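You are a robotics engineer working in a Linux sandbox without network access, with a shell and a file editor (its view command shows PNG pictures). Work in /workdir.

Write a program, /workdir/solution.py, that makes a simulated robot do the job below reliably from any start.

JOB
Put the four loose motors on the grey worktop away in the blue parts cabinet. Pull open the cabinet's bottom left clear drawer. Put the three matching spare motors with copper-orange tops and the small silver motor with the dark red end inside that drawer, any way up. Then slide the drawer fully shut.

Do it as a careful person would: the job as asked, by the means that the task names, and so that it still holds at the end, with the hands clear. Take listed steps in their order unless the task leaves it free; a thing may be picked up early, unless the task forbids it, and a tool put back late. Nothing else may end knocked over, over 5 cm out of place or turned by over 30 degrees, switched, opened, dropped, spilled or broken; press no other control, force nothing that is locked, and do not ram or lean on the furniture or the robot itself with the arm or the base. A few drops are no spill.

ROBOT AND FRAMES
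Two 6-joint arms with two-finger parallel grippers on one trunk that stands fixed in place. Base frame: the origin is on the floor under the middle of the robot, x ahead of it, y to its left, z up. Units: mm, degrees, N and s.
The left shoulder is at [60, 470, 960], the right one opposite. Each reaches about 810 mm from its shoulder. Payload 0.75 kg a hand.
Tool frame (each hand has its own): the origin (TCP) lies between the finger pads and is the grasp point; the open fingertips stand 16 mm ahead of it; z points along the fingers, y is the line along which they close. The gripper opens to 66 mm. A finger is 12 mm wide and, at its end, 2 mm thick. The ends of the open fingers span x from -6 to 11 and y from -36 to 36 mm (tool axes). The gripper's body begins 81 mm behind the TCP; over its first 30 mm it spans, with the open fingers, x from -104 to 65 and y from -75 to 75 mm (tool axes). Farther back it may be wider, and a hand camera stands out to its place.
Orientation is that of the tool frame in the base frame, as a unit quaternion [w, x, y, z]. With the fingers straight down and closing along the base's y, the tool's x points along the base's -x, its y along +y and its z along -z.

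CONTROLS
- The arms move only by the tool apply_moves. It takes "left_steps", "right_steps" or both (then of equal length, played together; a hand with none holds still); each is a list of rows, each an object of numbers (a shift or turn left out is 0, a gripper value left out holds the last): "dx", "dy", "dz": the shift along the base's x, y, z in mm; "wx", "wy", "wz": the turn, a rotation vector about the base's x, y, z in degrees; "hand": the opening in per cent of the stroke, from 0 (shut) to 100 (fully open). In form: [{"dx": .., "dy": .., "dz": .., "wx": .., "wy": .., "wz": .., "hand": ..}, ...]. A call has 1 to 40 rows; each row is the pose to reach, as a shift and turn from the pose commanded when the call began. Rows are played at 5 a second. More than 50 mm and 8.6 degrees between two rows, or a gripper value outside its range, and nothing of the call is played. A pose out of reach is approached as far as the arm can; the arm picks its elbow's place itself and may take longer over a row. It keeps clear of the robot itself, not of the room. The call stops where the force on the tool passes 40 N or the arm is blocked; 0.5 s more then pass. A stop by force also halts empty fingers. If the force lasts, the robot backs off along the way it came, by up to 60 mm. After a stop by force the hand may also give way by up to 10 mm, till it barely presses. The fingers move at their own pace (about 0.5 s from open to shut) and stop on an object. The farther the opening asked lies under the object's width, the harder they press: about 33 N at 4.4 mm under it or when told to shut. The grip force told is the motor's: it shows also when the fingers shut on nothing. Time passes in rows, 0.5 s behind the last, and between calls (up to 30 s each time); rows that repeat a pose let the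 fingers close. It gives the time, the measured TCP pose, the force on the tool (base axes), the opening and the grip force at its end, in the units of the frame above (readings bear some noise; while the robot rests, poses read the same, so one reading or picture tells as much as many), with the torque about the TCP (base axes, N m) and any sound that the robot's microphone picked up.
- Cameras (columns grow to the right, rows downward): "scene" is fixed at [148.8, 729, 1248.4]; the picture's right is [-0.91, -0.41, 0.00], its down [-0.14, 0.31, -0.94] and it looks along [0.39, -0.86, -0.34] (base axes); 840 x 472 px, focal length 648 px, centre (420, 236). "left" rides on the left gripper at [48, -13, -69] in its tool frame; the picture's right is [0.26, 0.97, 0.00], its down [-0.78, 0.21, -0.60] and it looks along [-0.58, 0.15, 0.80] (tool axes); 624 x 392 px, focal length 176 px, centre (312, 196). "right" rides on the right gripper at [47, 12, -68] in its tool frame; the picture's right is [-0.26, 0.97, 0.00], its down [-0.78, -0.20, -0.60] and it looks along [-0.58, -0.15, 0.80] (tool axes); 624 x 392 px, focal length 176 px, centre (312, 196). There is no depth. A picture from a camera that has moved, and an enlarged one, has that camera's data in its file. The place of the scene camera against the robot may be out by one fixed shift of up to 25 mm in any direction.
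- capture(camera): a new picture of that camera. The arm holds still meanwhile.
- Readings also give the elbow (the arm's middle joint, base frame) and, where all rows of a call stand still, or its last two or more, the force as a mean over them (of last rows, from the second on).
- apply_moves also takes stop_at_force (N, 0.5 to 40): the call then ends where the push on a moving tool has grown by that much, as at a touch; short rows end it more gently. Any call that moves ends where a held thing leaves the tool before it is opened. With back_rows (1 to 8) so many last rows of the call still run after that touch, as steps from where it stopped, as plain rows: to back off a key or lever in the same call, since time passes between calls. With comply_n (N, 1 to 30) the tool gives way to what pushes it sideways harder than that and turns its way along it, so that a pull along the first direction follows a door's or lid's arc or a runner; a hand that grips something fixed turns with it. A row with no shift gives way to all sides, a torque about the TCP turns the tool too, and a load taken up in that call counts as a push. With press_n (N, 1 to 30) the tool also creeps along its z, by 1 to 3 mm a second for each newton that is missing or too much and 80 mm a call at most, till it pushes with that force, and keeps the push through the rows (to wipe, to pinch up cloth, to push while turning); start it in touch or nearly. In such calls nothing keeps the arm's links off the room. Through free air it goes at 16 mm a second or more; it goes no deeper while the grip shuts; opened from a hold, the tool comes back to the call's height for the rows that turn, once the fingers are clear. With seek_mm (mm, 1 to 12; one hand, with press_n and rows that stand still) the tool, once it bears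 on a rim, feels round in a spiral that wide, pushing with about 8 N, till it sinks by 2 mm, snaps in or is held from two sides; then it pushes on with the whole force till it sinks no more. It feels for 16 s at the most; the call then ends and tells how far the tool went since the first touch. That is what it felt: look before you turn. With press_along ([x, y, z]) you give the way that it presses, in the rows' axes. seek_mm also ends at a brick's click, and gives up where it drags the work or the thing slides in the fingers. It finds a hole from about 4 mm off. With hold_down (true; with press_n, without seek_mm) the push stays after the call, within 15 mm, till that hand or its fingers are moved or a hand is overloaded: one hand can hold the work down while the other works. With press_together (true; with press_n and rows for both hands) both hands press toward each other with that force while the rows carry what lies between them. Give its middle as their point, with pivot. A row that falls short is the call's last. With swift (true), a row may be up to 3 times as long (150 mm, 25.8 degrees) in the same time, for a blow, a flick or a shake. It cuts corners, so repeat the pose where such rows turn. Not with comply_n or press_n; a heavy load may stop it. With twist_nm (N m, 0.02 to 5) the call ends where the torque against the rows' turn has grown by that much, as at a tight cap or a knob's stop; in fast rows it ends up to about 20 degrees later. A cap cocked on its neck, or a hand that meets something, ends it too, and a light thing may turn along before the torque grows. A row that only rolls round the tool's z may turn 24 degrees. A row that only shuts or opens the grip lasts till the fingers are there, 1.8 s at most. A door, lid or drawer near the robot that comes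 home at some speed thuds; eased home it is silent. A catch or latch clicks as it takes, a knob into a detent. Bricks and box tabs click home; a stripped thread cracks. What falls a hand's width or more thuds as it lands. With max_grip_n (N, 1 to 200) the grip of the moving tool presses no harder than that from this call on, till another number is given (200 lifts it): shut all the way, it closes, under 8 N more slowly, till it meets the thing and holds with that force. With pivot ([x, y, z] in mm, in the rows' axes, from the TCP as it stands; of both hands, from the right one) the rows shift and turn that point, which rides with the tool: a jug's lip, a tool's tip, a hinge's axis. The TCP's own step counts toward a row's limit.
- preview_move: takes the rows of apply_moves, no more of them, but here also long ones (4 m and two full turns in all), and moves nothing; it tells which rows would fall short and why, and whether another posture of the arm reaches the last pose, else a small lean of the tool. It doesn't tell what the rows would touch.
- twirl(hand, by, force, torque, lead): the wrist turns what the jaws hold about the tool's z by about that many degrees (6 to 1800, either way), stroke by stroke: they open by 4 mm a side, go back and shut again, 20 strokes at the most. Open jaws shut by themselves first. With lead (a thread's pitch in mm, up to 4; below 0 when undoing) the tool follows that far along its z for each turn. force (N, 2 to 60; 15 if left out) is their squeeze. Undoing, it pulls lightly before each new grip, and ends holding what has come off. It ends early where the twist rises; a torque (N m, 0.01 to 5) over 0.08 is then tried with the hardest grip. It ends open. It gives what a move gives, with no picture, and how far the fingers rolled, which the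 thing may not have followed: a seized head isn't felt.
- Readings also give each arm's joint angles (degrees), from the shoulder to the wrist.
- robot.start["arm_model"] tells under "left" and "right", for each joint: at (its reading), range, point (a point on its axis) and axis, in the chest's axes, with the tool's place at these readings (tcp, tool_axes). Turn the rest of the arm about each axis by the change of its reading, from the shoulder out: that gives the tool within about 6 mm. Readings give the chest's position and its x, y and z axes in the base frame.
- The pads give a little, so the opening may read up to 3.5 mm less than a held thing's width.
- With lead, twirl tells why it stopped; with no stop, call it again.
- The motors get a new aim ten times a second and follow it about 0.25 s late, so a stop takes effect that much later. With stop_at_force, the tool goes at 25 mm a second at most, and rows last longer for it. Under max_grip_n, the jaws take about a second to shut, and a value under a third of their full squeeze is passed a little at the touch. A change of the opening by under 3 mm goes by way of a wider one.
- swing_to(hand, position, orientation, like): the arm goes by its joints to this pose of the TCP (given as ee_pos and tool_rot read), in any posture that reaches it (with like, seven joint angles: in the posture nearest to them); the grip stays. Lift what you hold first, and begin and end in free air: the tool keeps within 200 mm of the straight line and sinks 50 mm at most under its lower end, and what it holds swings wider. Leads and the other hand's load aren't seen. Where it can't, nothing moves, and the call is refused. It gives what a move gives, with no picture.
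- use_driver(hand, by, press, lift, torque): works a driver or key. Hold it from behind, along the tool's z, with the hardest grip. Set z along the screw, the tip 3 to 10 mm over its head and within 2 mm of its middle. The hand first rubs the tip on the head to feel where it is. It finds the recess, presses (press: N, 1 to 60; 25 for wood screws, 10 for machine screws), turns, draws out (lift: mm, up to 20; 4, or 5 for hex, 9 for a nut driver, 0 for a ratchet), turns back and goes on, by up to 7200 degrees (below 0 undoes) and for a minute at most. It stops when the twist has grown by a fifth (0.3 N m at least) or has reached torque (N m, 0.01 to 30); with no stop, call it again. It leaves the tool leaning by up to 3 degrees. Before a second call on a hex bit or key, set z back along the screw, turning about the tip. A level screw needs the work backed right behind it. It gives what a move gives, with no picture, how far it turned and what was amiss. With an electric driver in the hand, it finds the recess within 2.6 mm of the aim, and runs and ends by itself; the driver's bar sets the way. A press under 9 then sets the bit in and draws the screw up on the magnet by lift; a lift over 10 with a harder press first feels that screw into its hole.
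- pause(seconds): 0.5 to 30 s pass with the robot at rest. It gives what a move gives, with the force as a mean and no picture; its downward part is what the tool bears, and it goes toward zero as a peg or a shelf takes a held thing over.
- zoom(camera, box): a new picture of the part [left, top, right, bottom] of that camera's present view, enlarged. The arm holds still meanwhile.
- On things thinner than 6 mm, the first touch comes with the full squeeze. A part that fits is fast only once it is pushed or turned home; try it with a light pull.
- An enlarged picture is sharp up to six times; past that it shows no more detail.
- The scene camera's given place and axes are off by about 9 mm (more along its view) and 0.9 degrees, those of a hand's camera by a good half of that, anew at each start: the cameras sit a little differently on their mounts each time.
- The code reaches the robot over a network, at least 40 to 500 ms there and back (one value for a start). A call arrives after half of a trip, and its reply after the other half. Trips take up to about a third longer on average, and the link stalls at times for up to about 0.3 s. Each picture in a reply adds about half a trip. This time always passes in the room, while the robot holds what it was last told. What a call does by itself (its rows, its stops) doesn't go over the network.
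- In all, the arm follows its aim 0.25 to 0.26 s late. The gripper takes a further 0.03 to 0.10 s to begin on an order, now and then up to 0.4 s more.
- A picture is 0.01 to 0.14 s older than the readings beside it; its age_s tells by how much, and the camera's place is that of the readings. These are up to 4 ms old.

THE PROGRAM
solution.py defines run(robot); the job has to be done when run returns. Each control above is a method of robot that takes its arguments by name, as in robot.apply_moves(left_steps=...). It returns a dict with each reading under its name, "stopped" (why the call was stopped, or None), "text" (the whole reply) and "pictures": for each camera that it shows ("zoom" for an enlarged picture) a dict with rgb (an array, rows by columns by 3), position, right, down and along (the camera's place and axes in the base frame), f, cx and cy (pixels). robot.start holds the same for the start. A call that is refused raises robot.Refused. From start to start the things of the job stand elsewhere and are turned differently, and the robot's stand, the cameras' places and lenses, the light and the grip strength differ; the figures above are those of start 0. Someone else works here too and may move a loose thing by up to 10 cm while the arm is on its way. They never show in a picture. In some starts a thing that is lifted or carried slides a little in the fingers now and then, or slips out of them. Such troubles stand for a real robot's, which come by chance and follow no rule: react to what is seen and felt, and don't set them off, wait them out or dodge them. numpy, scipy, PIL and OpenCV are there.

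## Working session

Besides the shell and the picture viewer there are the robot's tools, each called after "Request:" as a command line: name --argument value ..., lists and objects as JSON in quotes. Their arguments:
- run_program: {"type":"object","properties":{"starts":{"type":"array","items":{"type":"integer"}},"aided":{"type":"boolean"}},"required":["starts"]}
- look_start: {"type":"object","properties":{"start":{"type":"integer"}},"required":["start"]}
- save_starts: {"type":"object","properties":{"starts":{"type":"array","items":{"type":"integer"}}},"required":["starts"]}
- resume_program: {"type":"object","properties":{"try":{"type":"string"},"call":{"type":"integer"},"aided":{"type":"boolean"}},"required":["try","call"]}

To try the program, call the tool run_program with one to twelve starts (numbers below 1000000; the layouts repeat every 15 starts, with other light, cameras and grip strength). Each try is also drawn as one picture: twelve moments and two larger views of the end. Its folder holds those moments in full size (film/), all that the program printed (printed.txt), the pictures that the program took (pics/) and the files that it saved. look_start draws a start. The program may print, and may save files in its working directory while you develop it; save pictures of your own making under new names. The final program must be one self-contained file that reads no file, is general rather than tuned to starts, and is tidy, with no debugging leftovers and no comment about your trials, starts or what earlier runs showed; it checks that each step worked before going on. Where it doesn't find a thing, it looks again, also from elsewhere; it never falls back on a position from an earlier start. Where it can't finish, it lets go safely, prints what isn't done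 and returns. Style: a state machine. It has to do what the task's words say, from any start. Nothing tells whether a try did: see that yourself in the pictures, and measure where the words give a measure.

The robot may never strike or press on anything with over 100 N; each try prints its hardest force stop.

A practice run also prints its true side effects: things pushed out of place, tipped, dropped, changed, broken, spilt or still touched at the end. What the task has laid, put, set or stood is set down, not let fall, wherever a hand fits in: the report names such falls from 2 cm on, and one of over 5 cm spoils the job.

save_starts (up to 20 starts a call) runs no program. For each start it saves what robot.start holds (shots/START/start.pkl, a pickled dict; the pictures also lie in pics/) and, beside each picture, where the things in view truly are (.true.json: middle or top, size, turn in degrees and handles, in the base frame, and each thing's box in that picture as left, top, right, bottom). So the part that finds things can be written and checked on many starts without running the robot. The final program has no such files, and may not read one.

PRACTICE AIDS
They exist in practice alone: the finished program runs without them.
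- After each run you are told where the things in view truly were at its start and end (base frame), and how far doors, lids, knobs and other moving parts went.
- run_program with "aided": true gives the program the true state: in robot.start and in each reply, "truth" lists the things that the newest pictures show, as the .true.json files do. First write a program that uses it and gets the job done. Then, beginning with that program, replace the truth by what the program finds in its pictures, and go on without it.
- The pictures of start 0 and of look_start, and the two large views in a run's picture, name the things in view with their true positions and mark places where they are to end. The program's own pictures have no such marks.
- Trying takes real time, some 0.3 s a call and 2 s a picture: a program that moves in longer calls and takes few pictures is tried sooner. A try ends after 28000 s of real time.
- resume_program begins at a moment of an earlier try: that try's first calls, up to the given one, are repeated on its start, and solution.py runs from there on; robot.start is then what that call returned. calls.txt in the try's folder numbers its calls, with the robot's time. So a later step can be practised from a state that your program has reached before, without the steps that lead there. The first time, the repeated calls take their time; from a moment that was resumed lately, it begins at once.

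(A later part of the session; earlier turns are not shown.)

```bash
cd /workdir; cat src/a_head.py src/b_things.py src/d_hand.py
```

```text
"""Put the four loose motors away in the bottom left drawer of the parts cabinet.

The left hand does the work. It first calibrates its arm and camera on the
labels of the cabinet; from then on everything is in the cabinet frame: the
origin lies on the worktop under the middle of the drawer's front, x points
into the cabinet, y to the left and z up (mm, degrees).
"""
from contextlib import suppress
from dataclasses import dataclass, replace
from functools import cache
from itertools import product

import cv2
import numpy as np
from scipy.optimize import least_squares
from scipy.spatial.transform import Rotation

# The cabinet and its drawers.
PITCH_Y, PITCH_Z = 97.0, 97.33
CABINET_Y, CABINET_TOP, CABINET_DEPTH = (-345.5, 54.5), 300.0, 150.0
LABEL_HALF, LABEL_Z = (25.0, 6.5), 77.0
FRAME_DEPTH = 4.5
TAB_HALF, TAB_LENGTH, TAB_Z = 27.5, 16.0, 57.0
DRAWER_HALF, DRAWER_FLOOR, DRAWER_RIM, DRAWER_INSIDE = 43.5, 12.0, 94.0, (4.0, 149.0)
TRAVEL, SHUT = 125.0, 1.8  # how far the drawer comes out, and up to where it counts as shut

# The worktop in front of the cabinet, and the other things on it.
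WORKTOP_HEIGHT, WORKTOP_X, WORKTOP_Y = 780.0, (-320.0, 0.0), (-393.0, 103.0)
POT_RADIUS, POT_HEIGHT = 40.0, 98.0
PENCIL_RADIUS, PENCIL_BARE = 4.0, 27.0  # the bare length is what lies beyond the paint at either end

STROKE = 66.0
UP = np.array([0.0, 0.0, 1.0])


class Trouble(Exception):
    """A step did not work out; the message says which."""


# ---------------------------------------------------------------- geometry

def turn(rotvec):
    return Rotation.from_rotvec(rotvec, degrees=True).as_matrix()


def rotvec(matrix):
    return Rotation.from_matrix(matrix).as_rotvec(degrees=True)


def pose(position, axes=np.eye(3)):
    """A frame, or a stack of frames, as 4 by 4 matrices."""
    out = np.zeros(np.broadcast_shapes(np.shape(position)[:-1], axes.shape[:-2]) + (4, 4))
    out[..., :3, :3], out[..., :3, 3], out[..., 3, 3] = axes, position, 1
    return out


def moved(frame, shift):
    return pose(frame[:3, 3] + shift, frame[:3, :3])


def apply(frame, points):
    return np.asarray(points, float) @ frame[:3, :3].T + frame[:3, 3]


def aim(heading, tilt, roll=0.0):
    """Tool axes with the fingers leaning by tilt from straight down toward heading."""
    angles = np.stack(np.broadcast_arrays(heading, 180 - np.asarray(tilt), roll), -1)
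    return Rotation.from_euler("ZYZ", angles, degrees=True).as_matrix()


def grid(*ranges):
    """Every combination of the values in the ranges, one to a row."""
    return np.stack(np.meshgrid(*ranges, indexing="ij"), -1).reshape(-1, len(ranges)).astype(float)


def norm(vectors):
    return np.linalg.norm(vectors, axis=-1)


def unit(vectors):
    return vectors / norm(vectors)[..., None]


def angle_about(axis, a, b):
    """The turn about axis that brings direction a closest to b."""
    return np.degrees(np.arctan2(np.cross(a, b) @ axis, (a * b).sum(-1) - (a @ axis) * (b @ axis)))
# ---------------------------------------------------------------- the things

@dataclass(frozen=True)
class Kind:
    """A type of motor, measured along its axis from the point where it is gripped."""

    name: str
    count: int
    radius: float
    stations: tuple  # the plain end, the start of the coloured part, the coloured end
    end_radius: float
    shaft: tuple
    spot: float  # the breadth over which its colour is gathered in a picture,
    least_density: float  # how much of that has to be coloured,
    least_score: float  # and how well its shape has to fit


SPARE = Kind("spare motor", 3, 14.0, (-12.0, 8.5, 15.0), 9.3, (15.0, 27.0), 7.5, 0.2, 190.0)
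SMALL = Kind("small motor", 1, 12.0, (-13.0, 9.5, 13.5), 11.4, (-21.0, -13.0), 3.0, 0.06, 115.0)
KINDS = (SPARE, SMALL)


def on_worktop(points, margin=0.0):
    low, high = np.transpose([WORKTOP_X, WORKTOP_Y])
    return ((low + margin < points[..., :2]) & (points[..., :2] < high - margin)).all(-1)


def cylinder_distance(points, origin, axis, span, radius):
    """The least distance of the points from a cylinder; 0 if one is inside."""
    offset = points - origin
    along = offset @ axis
    aside = np.sqrt(np.maximum(np.einsum("ni,ni->n", offset, offset) - along ** 2, 0)) - radius
    beyond = np.maximum(span[0] - along, along - span[1])
    return np.sqrt((np.maximum(aside, 0) ** 2 + np.maximum(beyond, 0) ** 2).min())


def box_distance(points, low, high):
    """The least distance of the points from a box; 0 if one is inside."""
    return np.sqrt(sum((values - np.clip(values, a, b)) ** 2 for values, a, b in zip(points.T, low, high)).min())


@dataclass(eq=False)
class Motor:
    kind: Kind
    centre: np.ndarray
    axis: np.ndarray  # toward the coloured end
    score: float = 0.0

    @property
    def lying(self):
        return abs(self.axis[2]) < 0.5

    @property
    def sure(self):
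        return self.score > self.kind.least_score

    def seen_from(self, frame):
        """The same motor with its place carried through frame."""
        return replace(self, centre=apply(frame, self.centre), axis=frame[:3, :3] @ self.axis)

    def points(self):
        """Points on its outline."""
        kind, angles = self.kind, np.radians(np.arange(0, 360, 30))[:, None]
        side = unit(np.cross(self.axis, [0.6, 0.8, 0.01] if not self.lying else UP))
        ring = np.cos(angles) * side + np.sin(angles) * np.cross(self.axis, side)
        rings = zip(kind.stations + kind.shaft, (kind.radius, kind.radius, kind.end_radius, 1, 1))
        return self.centre + np.concatenate([along * self.axis + radius * ring for along, radius in rings])

    def body(self):
        """Points on its outline, without the shaft."""
        return self.points()[:36]

    def overlaps(self, other):
        """Whether the two share their middle or their coloured part, and so are one."""
        tips = [motor.centre + motor.kind.stations[1] * motor.axis for motor in (self, other)]
        return norm(self.centre - other.centre) < 18 or (self.kind is other.kind and norm(tips[0] - tips[1]) < 12)

    def distance(self, points):
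        kind = self.kind
        return min(cylinder_distance(points, self.centre, self.axis, kind.stations[::2], kind.radius),
                   cylinder_distance(points, self.centre, self.axis, kind.shaft, 2))


@dataclass
class World:
    """What the hand has to keep clear of."""

    drawer: float = 0.0  # how far it is out
    motors: tuple = ()  # those on the worktop
    pot: np.ndarray = None  # the middle of its foot
    pencil: np.ndarray = None  # its two ends

    def without(self, motor):
        return replace(self, motors=tuple(other for other in self.motors if other is not motor))

    def cabinet_room(self, points):
        """Distance to the cabinet and the handles of its shut drawers."""
        far = CABINET_Y[0] + TAB_HALF
        boxes = [([0, CABINET_Y[0], 0], [CABINET_DEPTH, CABINET_Y[1], CABINET_TOP])]
        for row, near in enumerate((TAB_HALF - PITCH_Y, TAB_HALF, TAB_HALF)):
            height = TAB_Z + row * PITCH_Z
            boxes.append(([-TAB_LENGTH, far, height - 3], [0, near, height + 3]))
        return min(box_distance(points, *box) for box in boxes)

    def drawer_room(self, points):
        """Distance to the drawer, taken as solid, and its handle."""
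        front = -self.drawer
        boxes = (([front, -DRAWER_HALF, 8], [1, DRAWER_HALF, DRAWER_RIM]),
                 ([front - TAB_LENGTH, -TAB_HALF, TAB_Z - 3], [front, TAB_HALF, TAB_Z + 3]))
        return min(box_distance(points, *box) for box in boxes)

    def loose_room(self, points):
        """Distance to the things that stand on the worktop."""
        rooms = [motor.distance(points) for motor in self.motors]
        if self.pot is not None:
            rooms.append(cylinder_distance(points, self.pot, UP, (0, POT_HEIGHT), POT_RADIUS + 4))
        if self.pencil is not None:
            span = self.pencil[1] - self.pencil[0]
            rooms.append(cylinder_distance(points, self.pencil[0], unit(span), (0, norm(span)), PENCIL_RADIUS) + 2)
        return min(rooms, default=np.inf)

    def room(self, points):
        """Distance to anything but the worktop."""
        low = points[points[:, 2] < max(POT_HEIGHT, points[:, 2].min()) + 20]
        return min(self.cabinet_room(points), self.drawer_room(low), self.loose_room(low))

    def in_drawer(self, points):
        return (points[..., 0] > -self.drawer) & (np.abs(points[..., 1]) < DRAWER_HALF)

    def in_drawer_way(self, motor):
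        way = [-TRAVEL - 2, -DRAWER_HALF, 0], [0, DRAWER_HALF, DRAWER_RIM]
        return box_distance(motor.points(), *way) < 6


def distinct(motors):
    """The motors, leaving out each that overlaps a better seen one."""
    kept = []
    for motor in sorted(motors, key=lambda motor: -motor.score):
        if not any(motor.overlaps(other) for other in kept):
            kept.append(motor)
    return kept


def merged(fresh, known):
    """The fresh motors, and those of the known ones that stand elsewhere."""
    return (*fresh, *(old for old in known if not any(old.overlaps(new) for new in fresh)))


def likeliest(motors):
    """No more motors of a kind than there are."""
    ranked = sorted(motors, key=lambda motor: -motor.score)
    return tuple(motor for kind in KINDS for motor in [m for m in ranked if m.kind is kind][:kind.count])
# ---------------------------------------------------------------- moving a hand

class Hand:
    """One arm: plays paths of joint angles and makes up for the joints' friction."""

    # How far each joint's command has to lead it, going down and going up: degrees, and more for each N m.
    LEAD = np.array([[-0.13, 0.15], [-0.6, 0.35], [-0.2, 0.03], [0, 0], [-0.25, 0.2], [0, 0]])
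    LEAD_BY_LOAD = np.array([[0, 0], [-0.25, -0.08], [-0.15, 0], [0, 0], [0, 0], [0, 0]])
    ROW_KEYS, LONGEST_ROW = ("dx", "dy", "dz", "wx", "wy", "wz"), (46.0, 8.0)

    def __init__(self, robot, side):
        self.robot, self.side = robot, side
        self.chain = Chain(robot.start, side)
        self.calibration = Calibration(self.chain)
        self.lead = self.LEAD.copy()
        self.opening = 100.0
        self.read(robot.start)
        self.command = self.q.copy()

    def read(self, reply):
        side = self.side
        w, x, y, z = reply[side + "_tool_rot"]
        told = pose(reply[side + "_ee_pos"], Rotation.from_quat([x, y, z, w]).as_matrix())
        rounded = np.array(reply[side + "_joint angles"])[Chain.JOINTS]
        fine = self.chain.solve(told)
        self.q = rounded if fine is None or np.abs(fine - rounded).max() > 0.5 else fine
        self.width = reply[side + "_width"]
        self.force = np.array(reply[side + "_force"])
        self.stopped = reply["stopped"]
        self.reply = reply

    @property
    def tool(self):
        return self.calibration.tool(self.q)

    @property
    def stretched(self):
        """Whether the elbow is so straight that the joints' friction alone may read as a blow."""
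        return self.q[2] < 55

    def leads(self, q):
        """How far each joint's command has to lead it at q, going down and going up."""
        return (self.lead + self.LEAD_BY_LOAD * self.chain.gravity(q)[:, None]).T

    def row(self, start, end):
        """The shift and turn of the tool between two sets of joint angles."""
        origin, goal = self.chain.forward(start), self.chain.forward(end)
        return np.r_[goal[:3, 3] - origin[:3, 3], rotvec(goal[:3, :3] @ origin[:3, :3].T)]

    def send(self, commands):
        """Play commanded joint angles, a row each where a row can go that far; False if the call was stopped."""
        steps = []
        for start, end in zip([self.command, *commands], commands):
            parts = 1 + int((norm(self.row(start, end).reshape(2, 3)) / self.LONGEST_ROW).max())
            steps += list(np.linspace(start, end, parts + 1)[1:])
        for first in range(0, len(steps), 40):
            part = steps[first:first + 40]
            rows = [dict(zip(self.ROW_KEYS, self.row(self.command, q).tolist()), hand=self.opening) for q in part]
            self.read(self.robot.apply_moves(**{self.side + "_steps": rows}))
            if self.stopped:
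                self.anchor()
                return False
            self.command = part[-1].copy()
        return True

    def anchor(self):
        """Command outright the pose that keeps the hand where it is, so that later rows start from a known pose."""
        self.command = self.q + self.leads(self.q).mean(0)
        goal = self.chain.forward(self.command)
        x, y, z, w = Rotation.from_matrix(goal[:3, :3]).as_quat()
        with suppress(self.robot.Refused):
            self.read(self.robot.swing_to(hand=self.side, position=goal[:3, 3].tolist(), orientation=[w, x, y, z],
                                          like=np.insert(self.command, 2, 0).tolist()))

    def follow(self, path, pace=25.0, touching=False):
        """Go through the joint angles of path at about pace mm a row."""
        path = np.array([self.q] + list(path))
        tools = [self.chain.forward(q) for q in path]
        lengths = [max(np.linalg.norm(b[:3, 3] - a[:3, 3]) / pace,
                       np.linalg.norm(rotvec(b[:3, :3] @ a[:3, :3].T)) / min(6.5, pace / 3),
                       np.abs(change).max() / 12, 1e-6,
                       -change[1] / np.interp(q[2], (42, 60), (0.4, 4)) * (change[2] > 0))
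                   for a, b, q, change in zip(tools, tools[1:], path, np.diff(path, axis=0))]
        along = np.r_[0, np.cumsum(lengths)]
        count = int(np.ceil(along[-1])) + 1
        speeds = np.minimum(np.minimum(np.arange(count), np.arange(count)[::-1]) + 1, 2)
        marks = np.cumsum(speeds) / speeds.sum() * along[-1]
        wanted = np.array([np.interp(marks, along, joint) for joint in path.T]).T
        lead, anchor = self.command - self.q, self.q.copy()
        way, commands = np.zeros(6), []
        for q in wanted:
            going = np.abs(q - anchor) > 0.06
            way[going], anchor[going] = np.sign(q - anchor)[going], q[going]
            down, up = self.leads(q)
            needed = np.where(way == 0, lead, np.where(way > 0, up, down))
            lead = lead + np.clip(needed - lead, -1.0, 1.0)
            commands.append(q + lead)
        commands.append(wanted[-1] + needed)
        done = self.send(commands)
        if done and not touching:
            self.learn(way, wanted[-1])
        return done

    def learn(self, way, wanted):
        """Adjust the leads by what the last move fell short or overshot."""
        for joint in np.flatnonzero(way):
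            side = int(way[joint] > 0)
            self.lead[joint, side] += 0.15 * (wanted[joint] - self.q[joint]) * (joint not in (3, 5))
        self.lead = np.clip(self.lead, self.LEAD - 0.8, self.LEAD + 0.8)

    def line(self, goal, start=None):
        """Joint angles along the straight line to goal, or None where it is out of reach."""
        start = self.tool if start is None else start
        shift, swing = goal[:3, 3] - start[:3, 3], rotvec(goal[:3, :3] @ start[:3, :3].T)
        count = int(max(np.linalg.norm(shift) / 15, np.linalg.norm(swing) / 5)) + 1
        path = []
        for part in np.arange(1, count + 1) / count:
            q = self.calibration.joints(pose(start[:3, 3] + part * shift, turn(part * swing) @ start[:3, :3]))
            if q is None:
                return None
            path.append(q)
        return path

    def go(self, goal, pace=25.0, within=None, touching=False):
        """Move straight to goal, and correct until the tool is within so many mm of it along each axis."""
        for _ in range(4):
            path = self.line(goal)
            if path is None:
                raise Trouble("a pose is out of the arm's reach")
            if not self.follow(path, pace, touching):
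                return False
            if within is None or (np.abs(self.tool[:3, 3] - goal[:3, 3]) <= within).all():
                break
        return True

    def push(self, shift):
        """Shift the command a little; False if the tool does not follow."""
        before = self.tool[:3, 3]
        goal = moved(self.chain.forward(self.command), self.calibration.cabinet()[:3, :3] @ shift)
        return self.send([self.chain.solve(goal)] * 2) and (self.tool[:3, 3] - before) @ shift > 0.3 * shift @ shift

    def grip(self, width):
        """Ask for an opening (mm) and wait for the fingers."""
        self.opening = float(np.clip(100 * width / STROKE, 0, 100))
        self.send([self.command] * 3)
        return self.width

    def look(self, box=None):
        """A picture of the hand's camera, or of a part of its view."""
        if box is None:
            picture = self.robot.capture(camera=self.side)["pictures"][self.side]
        else:
            picture = self.robot.zoom(camera=self.side, box=[int(v) for v in box])["pictures"]["zoom"]
        shot = Shot(picture, self.q, self.width, self.chain)
        shot.camera = self.calibration.camera(shot)
        return shot
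```

```bash
cd /workdir; cat src/g_job.py
```

```text
# ---------------------------------------------------------------- the job

def view(position, heading, tilt, roll=0):
    return pose(position, aim(heading, tilt, roll))


# In the base frame, for the time before the cabinet is found.
PARKING = view([250, -380, 1060], 20, 0)
FIRST_VIEWS = [view([350, 145, 1057], -15, 55), view([320, 60, 1090], -10, 50), view([320, 240, 1090], -10, 50)]

# In the cabinet frame.
CALIBRATION_VIEWS = [view([-260, -90, 240], -20, 20), view([-150, -130, 170], -20, 25, -60),
                     view([-158, 0, 140], 0, 55), view([-208, -80, 170], -20, 25, 45),
                     view([-170, -60, 170], -15, 45, 110), view([-140, -40, 160], -5, 55, 180),
                     view([-110, -20, 150], 0, 35, 180)]
FRONT_VIEWS = [view([-185, 0, 165], 0, 22), view([-200, -30, 190], 0, 25)]
INSIDE_VIEW = view([-100, 0, 150], 0, 19, 180)
HANDLE_AXES = aim(0, 55)
HANDLE_GRIP = np.array([-19.0, 0, TAB_Z + 6])
REST = view([-260, -40, 260], -10, 15)


class Job:
    """The state machine: each state does one step, checks it and returns the next state."""

    MOST_STEPS, MOST_TROUBLES, MOST_REPEATS, MOST_VIEWS = 200, 16, 7, 7

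    def __init__(self, robot):
        self.robot = robot
        self.hand, self.other = Hand(robot, "left"), Hand(robot, "right")
        self.world = World()
        self.stowed = []  # the kinds of the motors that are in the drawer
        self.stored = ()  # the motors as last seen in the drawer
        self.failed = []  # grasps that came to nothing
        self.vanished = []  # places where a close look showed no motor
        self.troubles = []
        self.target = self.grasp = self.held = self.spot = self.released = None
        self.aside = False  # the target is only to be moved out of the drawer's way
        self.searched = False  # the worktop was searched after the last motor left it

    def run(self):
        state, steps = self.prepare, 0
        while state is not None:
            steps += 1
            try:
                state = state()
            except (Trouble, self.robot.Refused) as trouble:
                print("Trouble:", trouble)
                self.troubles.append(str(trouble))
                state = self.after_trouble(state)
            if state == self.choose and steps > self.MOST_STEPS:
                state = self.withdraw
        self.report()

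    def after_trouble(self, state):
        """The state that follows one which went wrong."""
        if state in (self.withdraw, self.let_go) or not self.hand.calibration.sightings:
            return None
        if len(self.troubles) > self.MOST_TROUBLES or self.troubles.count(self.troubles[-1]) > self.MOST_REPEATS:
            return self.let_go
        return self.recover

    # ------------------------------------------------------------ helpers

    def missing(self, kind):
        return kind.count - self.stowed.count(kind)

    def reachable(self, views):
        return [tool for tool in views if np.isfinite(strain(self.hand, tool))]

    def attempt(self, motion):
        """Run a motion. With the arm stretched a stop may be friction alone, so it is then tried more slowly."""
        for slowness in (1, 2, 3):
            if motion(slowness):
                return
            self.feel()
            if not self.hand.stretched:
                break
        raise Trouble("the hand was stopped")

    def travel(self, goal):
        """Take the hand, with what it holds, to goal through free air."""
        def motion(slowness):
            path = plan_travel(self.hand, self.world, goal, self.held)
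            if path is None:
                raise Trouble("there is no free way for the hand")
            return self.hand.follow(path, (35 if self.held is None else 24) / slowness)

        self.attempt(motion)

    def move(self, goal, pace, **options):
        self.attempt(lambda slowness: self.hand.go(goal, pace / slowness, **options))

    def feel(self):
        """Check the hold on the motor; False if it has slid down and hangs by its shaft."""
        held, width = self.held, self.hand.width
        if held is None or width > 6:
            return True
        if width < 0.8:
            self.held = None
            self.hand.grip(20)
            raise Trouble("the motor slipped out of the fingers")
        held.centre = PAD - np.mean(held.kind.shaft) * held.axis
        return False

    def look_at(self, motor):
        """The motor as a close look shows it, or None if it is not there; its neighbours are noted afresh."""
        seen = find_motors(close_up(self.hand, motor.centre, 55), self.world, expected=motor)
        for match in seen:
            if match.kind is motor.kind and match.overlaps(motor):
                self.world.motors = merged(seen, self.world.without(motor).motors)
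                return match
        self.vanished.append(motor.centre)
        self.failed.append(self.grasp)
        return None

    def read_drawer(self):
        self.hand.grip(STROKE)
        for tool in self.reachable(FRONT_VIEWS):
            self.travel(tool)
            out = measure_drawer(self.hand)
            if out is not None:
                self.world.drawer = out
                return out
        raise Trouble("the drawer's label is not to be seen")

    # ------------------------------------------------------------ states

    def prepare(self):
        """Take the right hand out of the way and open the left one."""
        for hand in (self.other, self.hand):
            hand.go(moved(hand.tool, max(270 - hand.tool[2, 3], 0) * UP), 35)
        self.other.go(np.linalg.inv(self.other.calibration.cabinet()) @ PARKING, 35)
        self.hand.grip(STROKE)
        self.hand.anchor()
        return self.find_cabinet

    def find_cabinet(self):
        hand = self.hand
        for tool in FIRST_VIEWS:
            hand.follow(np.linspace(hand.q, hand.chain.solve(tool), 16), 35)
            if sight_cabinet(hand, hand.look()):
                return self.calibrate
        raise Trouble("the cabinet is not to be seen")

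    def calibrate(self):
        for tool in self.reachable(CALIBRATION_VIEWS):
            self.travel(tool)
            sight_cabinet(self.hand, self.hand.look())
        if self.hand.calibration.doubt(self.hand.q) > 2.5:
            raise Trouble("too few labels were seen to know where the hand is")
        return self.survey

    def survey(self):
        """Look over the whole worktop, and from more places as long as something is missing."""
        hand, world = self.hand, self.world
        hand.grip(STROKE)
        whole, seen = hand.calibration.sightings[0][0], np.zeros(len(WORKTOP))
        visited, shots, motors = [], [], []
        while len(visited) < self.MOST_VIEWS:
            visited.append(plan_view(hand, world, whole, 0.1 ** seen, visited))
            self.travel(visited[-1])
            whole = hand.look()
            tiles = enlarge(hand, whole, WORKTOP[whole.shows_round(WORKTOP, 25)], 1.1, 4, 12) or [whole]
            seen += np.any([tile.shows_round(WORKTOP, 15) for tile in tiles], 0)
            shots += tiles
            pot, pencil = find_pot(whole), find_pencil(shots)
            world.pot = world.pot if pot is None else pot
            world.pencil = world.pencil if pencil is None else pencil
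            motors += [motor for tile in tiles for motor in find_motors(tile, world)
                       if sum(norm(motor.centre - place) < 10 for place in self.vanished) < 3]
            world.motors = likeliest(distinct(motors))
            found = all(sum(motor.kind is kind for motor in world.motors) >= self.missing(kind) for kind in KINDS)
            if found and np.mean(seen > 0) > 0.95:
                break
        self.searched = True
        return self.choose

    def choose(self):
        """Decide what comes next: to move a motor aside, to open, to fetch a motor or to shut."""
        world = self.world
        is_open = world.drawer > TRAVEL - 8
        if not world.motors:
            return self.survey if not self.searched else self.shut_drawer if world.drawer > SHUT else self.withdraw
        motors, self.aside = world.motors, not is_open
        if not is_open:
            motors = [motor for motor in motors if hindered(self.hand, world, motor)]
        plans = [(motor, *plan_grasp(self.hand, world, motor, stow_joints(self.hand), self.failed))
                 for motor in motors]
        plans = [plan for plan in plans if plan[1] is not None]
        if plans:
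            self.target, self.grasp, _ = min(plans, key=lambda plan: plan[2])
            return self.approach
        if not is_open:
            return self.open_drawer
        if any(hindered(self.hand, world, motor) for motor in world.motors):
            return self.shut_drawer
        raise Trouble("no motor can be reached")

    def approach(self):
        """Bring the open fingers round the chosen motor, looking again on the way."""
        hand = self.hand
        self.travel(backed(self.grasp, STAND_OFF))
        for distance in (28, 0):
            motor = self.look_at(self.target)
            if motor is None:
                self.move(backed(self.grasp, STAND_OFF), 12)
                return self.survey
            self.target = motor
            grasp = plan_grasp(hand, self.world, motor, hand.q, self.failed, self.grasp)[0]
            if grasp is None or norm(grasp[:2, 3] - self.grasp[:2, 3]) > 12:
                self.move(backed(self.grasp, STAND_OFF), 12)
                return self.choose
            self.grasp = grasp
            hand.grip(jaws_for(grasp, motor))
            self.move(backed(grasp, distance), 10, within=2.0)
        return self.pick_up

    def pick_up(self):
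        hand, motor = self.hand, self.target
        self.held = motor.seen_from(np.linalg.inv(hand.tool))
        self.held.centre[1] = 0
        self.grasp, self.searched = hand.tool, False
        self.world = self.world.without(motor)
        self.failed.append(self.grasp)
        if hand.grip(0) < 15:
            self.held = None
            hand.grip(jaws_for(self.grasp, motor))
            raise Trouble("the fingers missed the motor")
        self.failed.pop()
        self.move(moved(hand.tool, 50 * UP), 12)
        if not self.feel():
            self.spot = self.grasp
        elif self.aside or hand.width > 2 * SPARE.radius + 1.5:
            self.spot = plan_aside(hand, self.world, self.held, self.grasp)
        else:
            return self.stow
        return self.set_down

    def set_down(self):
        """Set the held motor down on the worktop, to be picked up again."""
        hand = self.hand
        above = moved(self.spot, [0, 0, self.grasp[2, 3] + 50 - self.spot[2, 3]])
        if norm(above[:3, 3] - hand.tool[:3, 3]) > 15:
            self.travel(above)
        self.feel()
        spot = resting(self.spot, self.held)
        self.move(moved(spot, 7 * UP), 12, within=2.0)
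        self.move(spot, 4, touching=True)
        motor, self.held = self.held.seen_from(hand.tool), None
        hand.grip(jaws_for(hand.tool, motor))
        self.move(backed(hand.tool, STAND_OFF), 12)
        self.world.motors += (motor,)
        return self.choose

    def open_drawer(self):
        """Pinch the handle by its sides and pull it out along the runner."""
        hand, world = self.hand, self.world
        hand.grip(STROKE)
        handle = pose(HANDLE_GRIP - [world.drawer, 0, 0], HANDLE_AXES)
        self.travel(moved(handle, [-45, 0, 15]))
        sight_cabinet(hand, hand.look(), LABELS[1:])
        self.move(moved(handle, [-20, 0, 0]), 10, within=1.5)
        self.move(handle, 6, within=1.5)
        pinched = abs(hand.grip(0) - 2 * TAB_HALF) < 4
        if pinched:
            hand.go(pose(HANDLE_GRIP - [TRAVEL + 2.5, 0, 0], HANDLE_AXES), 9, touching=True)
            world.drawer = float(np.clip(HANDLE_GRIP[0] - hand.tool[0, 3], 0, TRAVEL))
        hand.grip(STROKE)
        self.move(moved(hand.tool, [-35, 0, 20]), 10)
        if self.read_drawer() < TRAVEL - 8:
            raise Trouble("the drawer did not come out")
        return self.choose

    def stow(self):
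        """Carry the held motor to the drawer and set it down inside."""
        hand = self.hand
        first, last = plan_stow(hand, self.world, self.held, self.stored, len(self.stowed))
        self.travel(over(first, ABOVE_DRAWER))
        if not self.feel():
            first, last = plan_stow(hand, self.world, self.held, self.stored, len(self.stowed))
            self.travel(over(first, ABOVE_DRAWER))
        self.move(over(first, DRAWER_RIM), 10, within=(3, 0.8, 8))
        self.move(first, 7, touching=True)
        if not np.allclose(first, last):
            self.move(last, 5, touching=True)
        self.feel()
        self.stowed.append(self.held.kind)
        self.released, self.held = self.held.seen_from(hand.tool), None
        hand.grip(2 * SPARE.radius + 2.5)
        self.move(over(last, ABOVE_DRAWER), 10, touching=True)
        return self.look_inside

    def look_inside(self):
        """See where the motors stand in the drawer."""
        hand = self.hand
        hand.grip(STROKE)
        self.travel(INSIDE_VIEW)
        shot = close_up(hand, np.array([np.mean(DRAWER_INSIDE) - self.world.drawer - 5, 0, 25]), 92)
        self.stored = likeliest(find_motors(shot, self.world, inside=True))
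        for kind in KINDS:
            self.stowed += [kind] * (sum(motor.kind is kind for motor in self.stored) - self.stowed.count(kind))
        if len(self.stored) < len(self.stowed) and self.released is not None:
            self.stored = merged(self.stored, [self.released])
        return self.choose

    def shut_drawer(self):
        """Ease the drawer home with the closed fingertips."""
        hand, world = self.hand, self.world
        self.read_drawer()
        hand.grip(0)
        touch = pose([-FINGER[0, 0] * HANDLE_AXES[0, 2], 0, DRAWER_RIM - 2], HANDLE_AXES)
        self.travel(moved(touch, [-world.drawer - 24, 0, 0]))
        self.move(moved(touch, [-min(world.drawer, 10) - 4, 0, 0]), 9, touching=True)
        self.move(moved(touch, [-3, 0, 0]), 2.5, touching=True)
        for _ in range(8):
            if not hand.push(np.array([1.8, 0, 0])):
                break
        world.drawer = 0.0
        self.move(moved(hand.tool, [-5, 0, 0]), 1.5, touching=True)
        self.move(moved(touch, [-48, 0, 10]), 12, touching=True)
        if self.read_drawer() > SHUT:
            raise Trouble("the drawer is not fully shut")
        return self.choose

    def recover(self):
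        """After trouble: get the hand clear, then set down what it holds or look at everything anew."""
        hand = self.hand
        self.feel()
        hand.go(raised(hand.tool), 10, touching=True)
        if self.held is not None:
            self.spot = plan_aside(hand, self.world, self.held, self.grasp)
            return self.set_down
        if len(hand.calibration.sightings) < 4:
            return self.calibrate
        self.read_drawer()
        self.searched, self.world.motors = False, ()
        return self.look_inside if self.world.drawer > TRAVEL - 8 else self.survey

    def let_go(self):
        """When giving up: lower what is held till it rests, release it and lift the hand."""
        hand = self.hand
        if self.held is not None:
            floor = DRAWER_FLOOR if self.world.in_drawer(hand.tool[:3, 3]) else 0
            hand.go(moved(resting(hand.tool, self.held), floor * UP), 5, touching=True)
            self.held = None
            hand.grip(hand.width + 5)
        hand.go(raised(hand.tool), 10, touching=True)
        return self.withdraw

    def withdraw(self):
        self.hand.grip(STROKE)
        self.travel(REST)

    def report(self):
        left = [f"{self.missing(kind)} {kind.name}(s) not put in the drawer" for kind in KINDS
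                if self.missing(kind) > 0]
        left += [f"a {motor.kind.name} still on the worktop" for motor in self.world.motors if not left]
        if self.world.drawer > SHUT:
            left.append("the drawer is not shut")
        print("Not done: " + "; ".join(left) if left else "Done: four motors in the drawer, the drawer shut.")


def run(robot):
    Job(robot).run()
```

```bash
cd /workdir; cat src/f_plan.py src/b_shape.py src/e_sight.py
```

```text
# ---------------------------------------------------------------- planning

PAD = np.array([2.0, 0.0, 10.5])  # the point of the tool that is laid on a motor's centre
STAND_OFF = 70.0
STOW_TILT = 19.0
ABOVE_DRAWER = 128.0
TRAVEL_ROOM, TRAVEL_HEIGHT = 18.0, 52.0


def jaws_for(tool, motor):
    """The opening with which the fingers go round a motor."""
    return int(min(2 * np.abs((motor.points() - tool[:3, 3]) @ tool[:3, 1]).max() + 13, STROKE))


def backed(tools, distance):
    return pose(tools[..., :3, 3] - distance * tools[..., :3, 2], tools[..., :3, :3])


def strain(hand, tools, near=None):
    """How awkward each tool pose is for the arm, and how far from near; infinite out of reach."""
    chain = hand.chain
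    q = chain.inverse(hand.calibration.cabinet() @ tools)
    to_limit = (np.minimum(q - chain.limits[:, 0], chain.limits[:, 1] - q) + [0, 5, 0, 0, 0, 0]).min(-1)
    costs = ((np.clip(48 - q[..., 2], 0, None) / 7) ** 2 + (np.clip(25 - q[..., 4], 0, None) / 5) ** 2
             + np.clip(14 - to_limit, 0, None) / 3)
    if near is not None:
        costs += norm(q - near) / 100
    return np.where((to_limit > 8) & (q[..., 2] > 27), costs, np.inf)


def crowding(room):
    """What it costs to come that close to something."""
    return np.inf if room < 1.5 else (max(10 - room, 0) / 2.5) ** 2


def cheapest(costs, further_cost):
    """The index and cost of the best candidate; further_cost is asked only where it may matter."""
    best, least = None, np.inf
    for index in np.argsort(costs):
        if costs[index] >= least:
            break
        total = costs[index] + further_cost(index)
        if total < least:
            best, least = index, total
    return best, least


def grasps(motor):
    """Tool poses that hold the motor, and how unsafe or ill suited to the drawer each is."""
    if motor.lying:
        end, skew, tilt, lean, roll, lift = grid(range(0, 360, 90), range(-28, 29, 7), range(-9, 55, 7),
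                                                 range(-28, 29, 7), (0, 180), (0, 3)).T
        by_ends = end % 180 > 0
        heading = np.degrees(np.arctan2(motor.axis[1], motor.axis[0])) + end + skew
        ahead = np.c_[np.cos(np.radians(heading)), np.sin(np.radians(heading)), 0 * heading]
        axes = turn(lean[:, None] * ahead) @ aim(heading, tilt, roll)
        costs = (skew / 8) ** 2 + (lean / np.where(by_ends, 5, 14)) ** 2 + 5 * by_ends
        costs[by_ends & ((motor.kind is SPARE) | (np.abs(lean) > 10))] = np.inf
    else:
        heading, tilt, roll, lift = grid(range(-180, 180, 8), range(1, 53, 3), (0, 180), (0, 3)).T
        axes, costs = aim(heading, tilt, roll), 0
    askew = np.abs(np.where(roll == 180, tilt, -tilt) - STOW_TILT)
    costs = costs + lift + np.minimum((askew / 10) ** 2, 2 + askew / 20)
    return pose(motor.centre + lift[:, None] * UP - axes @ PAD, axes), costs


def grasp_room(world, tool, motor):
    """The least room that the hand has on its way to a grasp and up from it."""
    shape = hand_points(jaws_for(tool, motor))
    points = apply(tool, shape)
    if (points[:, 2] - np.where(shape[:, 2] > -30, 1.0, 12.0)).min() < 0:
        return 0.0
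    room = world.room(points)
    if room > 1.5:
        shifts = [-distance * tool[:3, 2] for distance in (20, 45, STAND_OFF)] + [25 * UP, 50 * UP]
        room = min(room, world.room(np.concatenate([points[::2] + shift for shift in shifts])))
    return room


def plan_grasp(hand, world, motor, near, failed=(), like=None):
    """The best tool pose to pick a motor up with (None if there is no way), and its cost."""
    tools, costs = grasps(motor)
    if like is not None:
        apart = norm(rotvec(tools[:, :3, :3] @ like[:3, :3].T))
        costs = np.where(apart < 15, costs + apart / 5, np.inf)
    costs = costs + strain(hand, tools, near) + strain(hand, backed(tools, STAND_OFF)) / 2
    for tool in failed:
        costs += 5 * (norm(backed(tools, 100)[:, :3, 3] - backed(tool, 100)[:3, 3]) < 20)
    others = world.without(motor)
    best, cost = cheapest(costs, lambda index: crowding(grasp_room(others, tools[index], motor)))
    return (None if best is None else tools[best]), cost


def stow_joints(hand):
    """The arm's posture over the drawer, roughly."""
    return hand.calibration.joints(pose([-130, 0, 130], aim(0, STOW_TILT, 180)))


def hindered(hand, world, motor):
    """Whether the open drawer would push the motor or make it much harder to reach."""
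    if world.in_drawer_way(motor):
        return True
    with_open, with_shut = (plan_grasp(hand, replace(world, drawer=out, motors=()), motor, None)[1]
                            for out in (TRAVEL, 0))
    return with_open > with_shut + 4


def resting(tool, held):
    """The tool's pose, raised or lowered till the held motor stands on the worktop."""
    return moved(tool, -held.seen_from(tool).points()[:, 2].min() * UP)


def plan_aside(hand, world, held, grasp):
    """A tool pose that sets the held motor down where the open drawer leaves it in reach, or else back."""
    x, y, swing = grid(np.arange(-275, -174, 20), np.arange(-200, 41, 20), range(-60, 61, 20)).T
    axes = turn(swing[:, None] * UP) @ grasp[:3, :3]
    spots = np.c_[x, y, np.full(len(x), apply(resting(grasp, held), held.centre)[2])]
    tools = pose(spots - axes @ held.centre, axes)
    costs = strain(hand, tools, hand.q) + norm(tools[:, :3, 3] - grasp[:3, 3]) / 80
    opened = replace(world, drawer=TRAVEL)

    def further_cost(index):
        motor = held.seen_from(tools[index])
        room = min(opened.loose_room(motor.points()), opened.drawer_room(motor.points()) - 20)
        return crowding(room / 5) + crowding(grasp_room(world, tools[index], motor)) if room > 15 else np.inf

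    best = cheapest(costs, further_cost)[0]
    return grasp if best is None else tools[best]


def over(tool, height):
    """The pose at this height on the way up out of the drawer, which leads away from the cabinet."""
    x, y, z = tool[..., :3, 3].T
    x = x + np.minimum(-72 - x, 0) * (height - z) / (ABOVE_DRAWER - z)
    return pose(np.stack([x, y, np.full_like(z, height)], -1), tool[..., :3, :3])


def raised(tool):
    """The pose lifted clear of the drawer and the worktop, unless it is already."""
    return over(tool, ABOVE_DRAWER) if tool[2, 3] < ABOVE_DRAWER - 5 else tool


def plan_stow(hand, world, held, stored, count):
    """Two tool poses in the drawer: where the motor comes down, and where it is let go.

    The fingers only just fit between the drawer's sides, so the motors go in one
    row. While more are to come, the held one is carried back, pushing the count
    stored ones ahead of it, till the front place is free again.
    """
    shape = hand_points(round(hand.width))
    body = shape[:, 2] <= FINGER[-1, 0]
    wall, rear = np.array(DRAWER_INSIDE) - world.drawer
    tilt, x, fall = grid(range(1, 38, 3), np.arange(-100, -20, 2), (3, 6, 9, 12, 15, 18, 25, 33, 42)).T
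    axes = aim(0, tilt, 180)
    carried = held.points() @ axes.transpose(0, 2, 1)
    tools = pose(np.c_[x, 0 * x, DRAWER_FLOOR + fall - carried[..., 2].min(1)], axes)
    front, back = x + carried[..., 0].min(1), x + carried[..., 0].max(1)
    lean = 0 if held.lying else norm((axes @ held.axis)[:, :2])
    costs = (strain(hand, tools) + strain(hand, over(tools, ABOVE_DRAWER + 10)) / 2 + (fall / 9) ** 2
             + 30 * (fall > 18) + 40 * lean ** 2 + 1e3 * (front < wall + 2))

    @cache
    def fit(index):
        for height in np.linspace(tools[index, 2, 3], ABOVE_DRAWER, 8):
            points = apply(over(tools[index], height), shape)
            if (points[~body & (points[:, 2] < DRAWER_RIM + 3), 0].min(initial=0) < wall + 3
                    or world.drawer_room(points[body]) < 2 or world.cabinet_room(points) < 6):
                return np.inf
        return 0

    def landing(index):
        if fit(index):
            return np.inf
        outline = carried[index] + tools[index, :3, 3]
        rooms = [min((motor.distance(outline + [shift, 0, 0]) for motor in stored), default=np.inf)
                 for shift in (0, -3, -6, -10)]
        return 2 * max(4 - rooms[0], 0) + 15 * sum(room == 0 for room in rooms)

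    last = None
    if count + 1 < sum(kind.count for kind in KINDS):
        row = 2 * SPARE.radius * count + back - front
        last = cheapest(costs + np.abs(front - np.minimum(wall + 65, rear - row)) / 2, fit)[0]
    first = last if last is not None and landing(last) == 0 else cheapest(costs, landing)[0]
    if first is None:
        raise Trouble("the hand does not fit into the drawer")
    return tools[first], tools[first if last is None else last]


def plan_view(hand, world, like, worth, visited):
    """A new tool pose from which a shot like this one shows the most worth of the worktop's points."""
    x, y, z, heading, tilt, roll = grid(range(-330, -169, 40), range(-240, 41, 40), (170, 220, 270), (-45, -20, 5),
                                        (-12, 0, 12, 24), (-45, 0, 45)).T
    tools = pose(np.c_[x, y, z], aim(heading, tilt, roll))
    costs = strain(hand, tools, hand.q)
    for tool in visited:
        costs += 8 * (norm(tools[:, :3, 3] - tool[:3, 3]) < 70)
    usable = np.flatnonzero(costs < 12)
    chosen = np.random.default_rng(len(visited)).permutation(usable)[:900]
    tools, costs = tools[chosen], costs[chosen]
    for index, camera in enumerate(tools @ like.seat):
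        steep = ramp(unit(camera[:3, 3] - WORKTOP)[:, 2], 0.45, 0.7)
        costs[index] -= 40 * (like.shows_round(WORKTOP, 30, camera) * steep) @ worth / worth.sum()
    shape = hand_points(round(STROKE))
    best = cheapest(costs, lambda index: crowding(world.room(apply(tools[index], shape)) / 3))[0]
    if best is None:
        raise Trouble("there is no place to look from")
    return tools[best]


def plan_travel(hand, world, goal, load=None):
    """Joint angles that take the hand to goal through free air, or None; a load is kept low."""
    calibration, end = hand.calibration, hand.calibration.joints(goal)
    if end is None:
        return None
    shape = hand_points(round(hand.width))[::2]
    if load is not None:
        shape = np.r_[shape, load.points()]
    count = 2 + int((np.abs(end - hand.q) * [1, 1, 0.7, 0.3, 0.4, 0.25]).max())
    tools = [calibration.tool(q) for q in np.linspace(hand.q, end, count)]
    enough = min(3, *(world.room(apply(tool, shape)) - 1 for tool in (tools[0], goal)))

    def detour(tool, way):
        """How far the pose has to be moved that way to be well clear."""
        points, distance = apply(tool, shape), 0 if load is None else -60
        while distance < 160:
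            shifted = points + distance * way
            lack = max(TRAVEL_ROOM - world.room(shifted), TRAVEL_HEIGHT - shifted[:, 2].min())
            if lack <= 0:
                return distance
            distance += max(lack, 4)
        return np.inf

    for way in np.array([[0, 0, 1], [-0.7, 0, 1], [-1, 0, 0.3]]):
        distances = np.array([detour(tool, way) for tool in tools])
        distances[[0, -1]] = np.maximum(distances[[0, -1]], 0)
        if np.isinf(distances).any():
            continue
        index = np.arange(count)
        distances = (distances - 12 * np.abs(index - index[:, None])).max(1)
        across = [moved(tool, distance * way) for tool, distance in zip(tools, distances)]
        parts = hand.line(across[0]), [calibration.joints(tool) for tool in across], hand.line(goal, across[-1])
        if any(part is None for part in parts) or any(q is None for q in parts[1]):
            continue
        path = np.concatenate(parts)
        if (np.abs(np.diff(np.r_[[hand.q], path], axis=0)).max() < 40
                and min(world.room(apply(calibration.tool(q), shape)) for q in path) >= enough):
            return path
    return None
# ---------------------------------------------------------------- the hand's shape (tool frame)

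# A finger from its tip up: z, x from, x to, inner and outer face beyond half the opening.
FINGER = np.array([[16.5, -4, 8, 0, 2], [0, -9.5, 11, 2, 9.5], [-28, -22, 18, 5, 23],
                   [-42, -27, 27, 6, 26.5], [-70, -21, 22, 7, 26.5]])
# Rail, motor housing, the two cameras and the wrist: an outline in x and z, and a span of y.
BODY = (([(-20, -70), (20, -70), (28, -86), (28, -95), (-30, -95), (-30, -86)], (-75, 75)),
        ([(-38, -82), (15, -82), (15, -130), (-38, -130)], (-35, 35)),
        ([(-38, -82), (-104, -93), (-112, -113), (-68, -133), (-38, -110)], (-22, 22)),
        ([(42, -68), (63, -68), (63, -91), (28, -93)], (-24, -2)),
        ([(-25, -130), (25, -130), (25, -220), (-25, -220)], (-30, 30)))


def loft(rings, spacing):
    """Points on the skin that is stretched over a row of outlines."""
    def fill(rows):
        parts = [np.linspace(a, b, 1 + int(np.linalg.norm(b - a, axis=-1).max() / spacing), endpoint=False)
                 for a, b in zip(rows, rows[1:])]
        return np.concatenate(parts + [rows[-1:]])
    return np.concatenate([fill(np.r_[ring, ring[:1]])[:-1] for ring in fill(np.array(rings, float))])


def fingers(width, spacing):
    """Points on each of the two fingers at this opening."""
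    finger = loft([[(a, inner, z), (b, inner, z), (b, outer, z), (a, outer, z)]
                   for z, a, b, inner, outer in FINGER], spacing) + [0, width / 2, 0]
    return finger, finger * [1, -1, 1]


@cache
def hand_points(width):
    """Points on the whole hand at this opening (whole mm)."""
    body = [loft([[(x, y, z) for x, z in outline] for y in span], 10) for outline, span in BODY]
    return np.concatenate([*fingers(width, 5), *body])
# ---------------------------------------------------------------- looking

def enlarge(hand, whole, points, scale, most, radius=0):
    """Enlarged shots that cover the points which the whole view shows too small, and so many mm round them."""
    height, width = whole.open.shape
    points = points[whole.shows(points) & (whole.scale(points) < scale)]
    shots = []
    while len(points) and len(shots) < most:
        size = np.array([width, height]) * np.clip(whole.scale(points).min() / scale, 1 / 6, 0.7)
        pixels = whole.pixels(points)
        corners = np.clip(grid(range(0, width, 8), range(0, height, 8)), 0, [width, height] - size)
        margin = size / 2 - np.abs(pixels - corners[:, None] - size / 2)
        worth = np.clip((margin.min(2) - radius * whole.scale(points)) / (0.08 * size[1]), 0, 1)
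        best = np.argmax(worth.sum(1))
        shots.append(hand.look(np.r_[corners[best], corners[best] + size]))
        points = points[worth[best] < 0.3]
    return shots


def close_up(hand, point, radius):
    """A shot that is enlarged to show so many mm round a point."""
    whole = hand.look()
    size = np.array(whole.open.shape[::-1], float)
    half = size / 2 * np.clip(2 * radius * whole.scale(point) / size[1], 1 / 6, 1)
    middle = np.clip(whole.pixels(point), half, size - half)
    return hand.look(np.r_[middle - half, middle + half])


def sight_cabinet(hand, whole, labels=LABELS):
    """Improve the calibration with the labels in view; tells how many were found."""
    calibration, camera = hand.calibration, whole.camera
    if not calibration.sightings:
        random, count = np.random.default_rng(0), 25000
        guesses = np.tile(camera, (count, 1, 1))
        guesses[:, :3, :3] = turn(random.normal(0, 3, (count, 3))) @ camera[:3, :3]
        guesses[:, :3, 3] += random.uniform(-1, 1, (count, 3)) * [110, 200, 15]
        camera = match_frame(whole, guesses)[0]
    elif calibration.doubt(hand.q) > 2.5:
        camera = match_frame(whole, np.array([calibration.camera(whole, values)
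                                              for values in calibration.samples(300)]))[0]
    whole.camera = camera
    ends = np.concatenate([labels + [0, side * (LABEL_HALF[0] + 6), 0] for side in (-1, 0, 1)])
    shots = enlarge(hand, whole, ends, 1.4, 2) + [whole]
    count = 0
    for reach in (6, 4):
        tool = camera @ np.linalg.inv(whole.seat)
        found = np.concatenate([find_labels(shot, tool @ shot.seat, labels, reach) for shot in shots])
        seen, first = np.unique(found[:, 0], axis=0, return_index=True)
        rays = apply(np.linalg.inv(camera), found[first, 1])
        if len(seen) <= count or len(seen) < (1 if calibration.sightings else 6):
            break
        if not calibration.add(whole, seen, rays):
            break
        count, camera = len(seen), calibration.camera(whole)
    whole.camera = calibration.camera(whole)
    return count


def measure_drawer(hand):
    """How far the drawer is out, by its label as seen from above and in front; None if it is not seen."""
    whole = hand.look()
    sight_cabinet(hand, whole, LABELS[1:])
    places = LABELS[0] - grid(np.arange(0, TRAVEL + 6, 5), [0], [0])
    ends = np.r_[places + [0, LABEL_HALF[0] + 5, 0], places - [0, LABEL_HALF[0] + 5, 0]]
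    found = []
    for shot in enlarge(hand, whole, ends, 1.6, 1) + [whole]:
        eye, light = shot.camera[:3, 3], lightness(shot)
        for image, place in product((light, warmth(shot) + light / 4), places):
            middle = find_label(shot, image, shot.camera, place, 5)
            if middle is not None:
                middle = eye + (middle - eye) * (LABEL_Z - eye[2]) / (middle[2] - eye[2])
                if abs(middle[1]) < 2 and abs(middle[0] - place[0]) < 4:
                    found.append(-middle[0])
        if found:
            return float(np.median(found))
    return None
```

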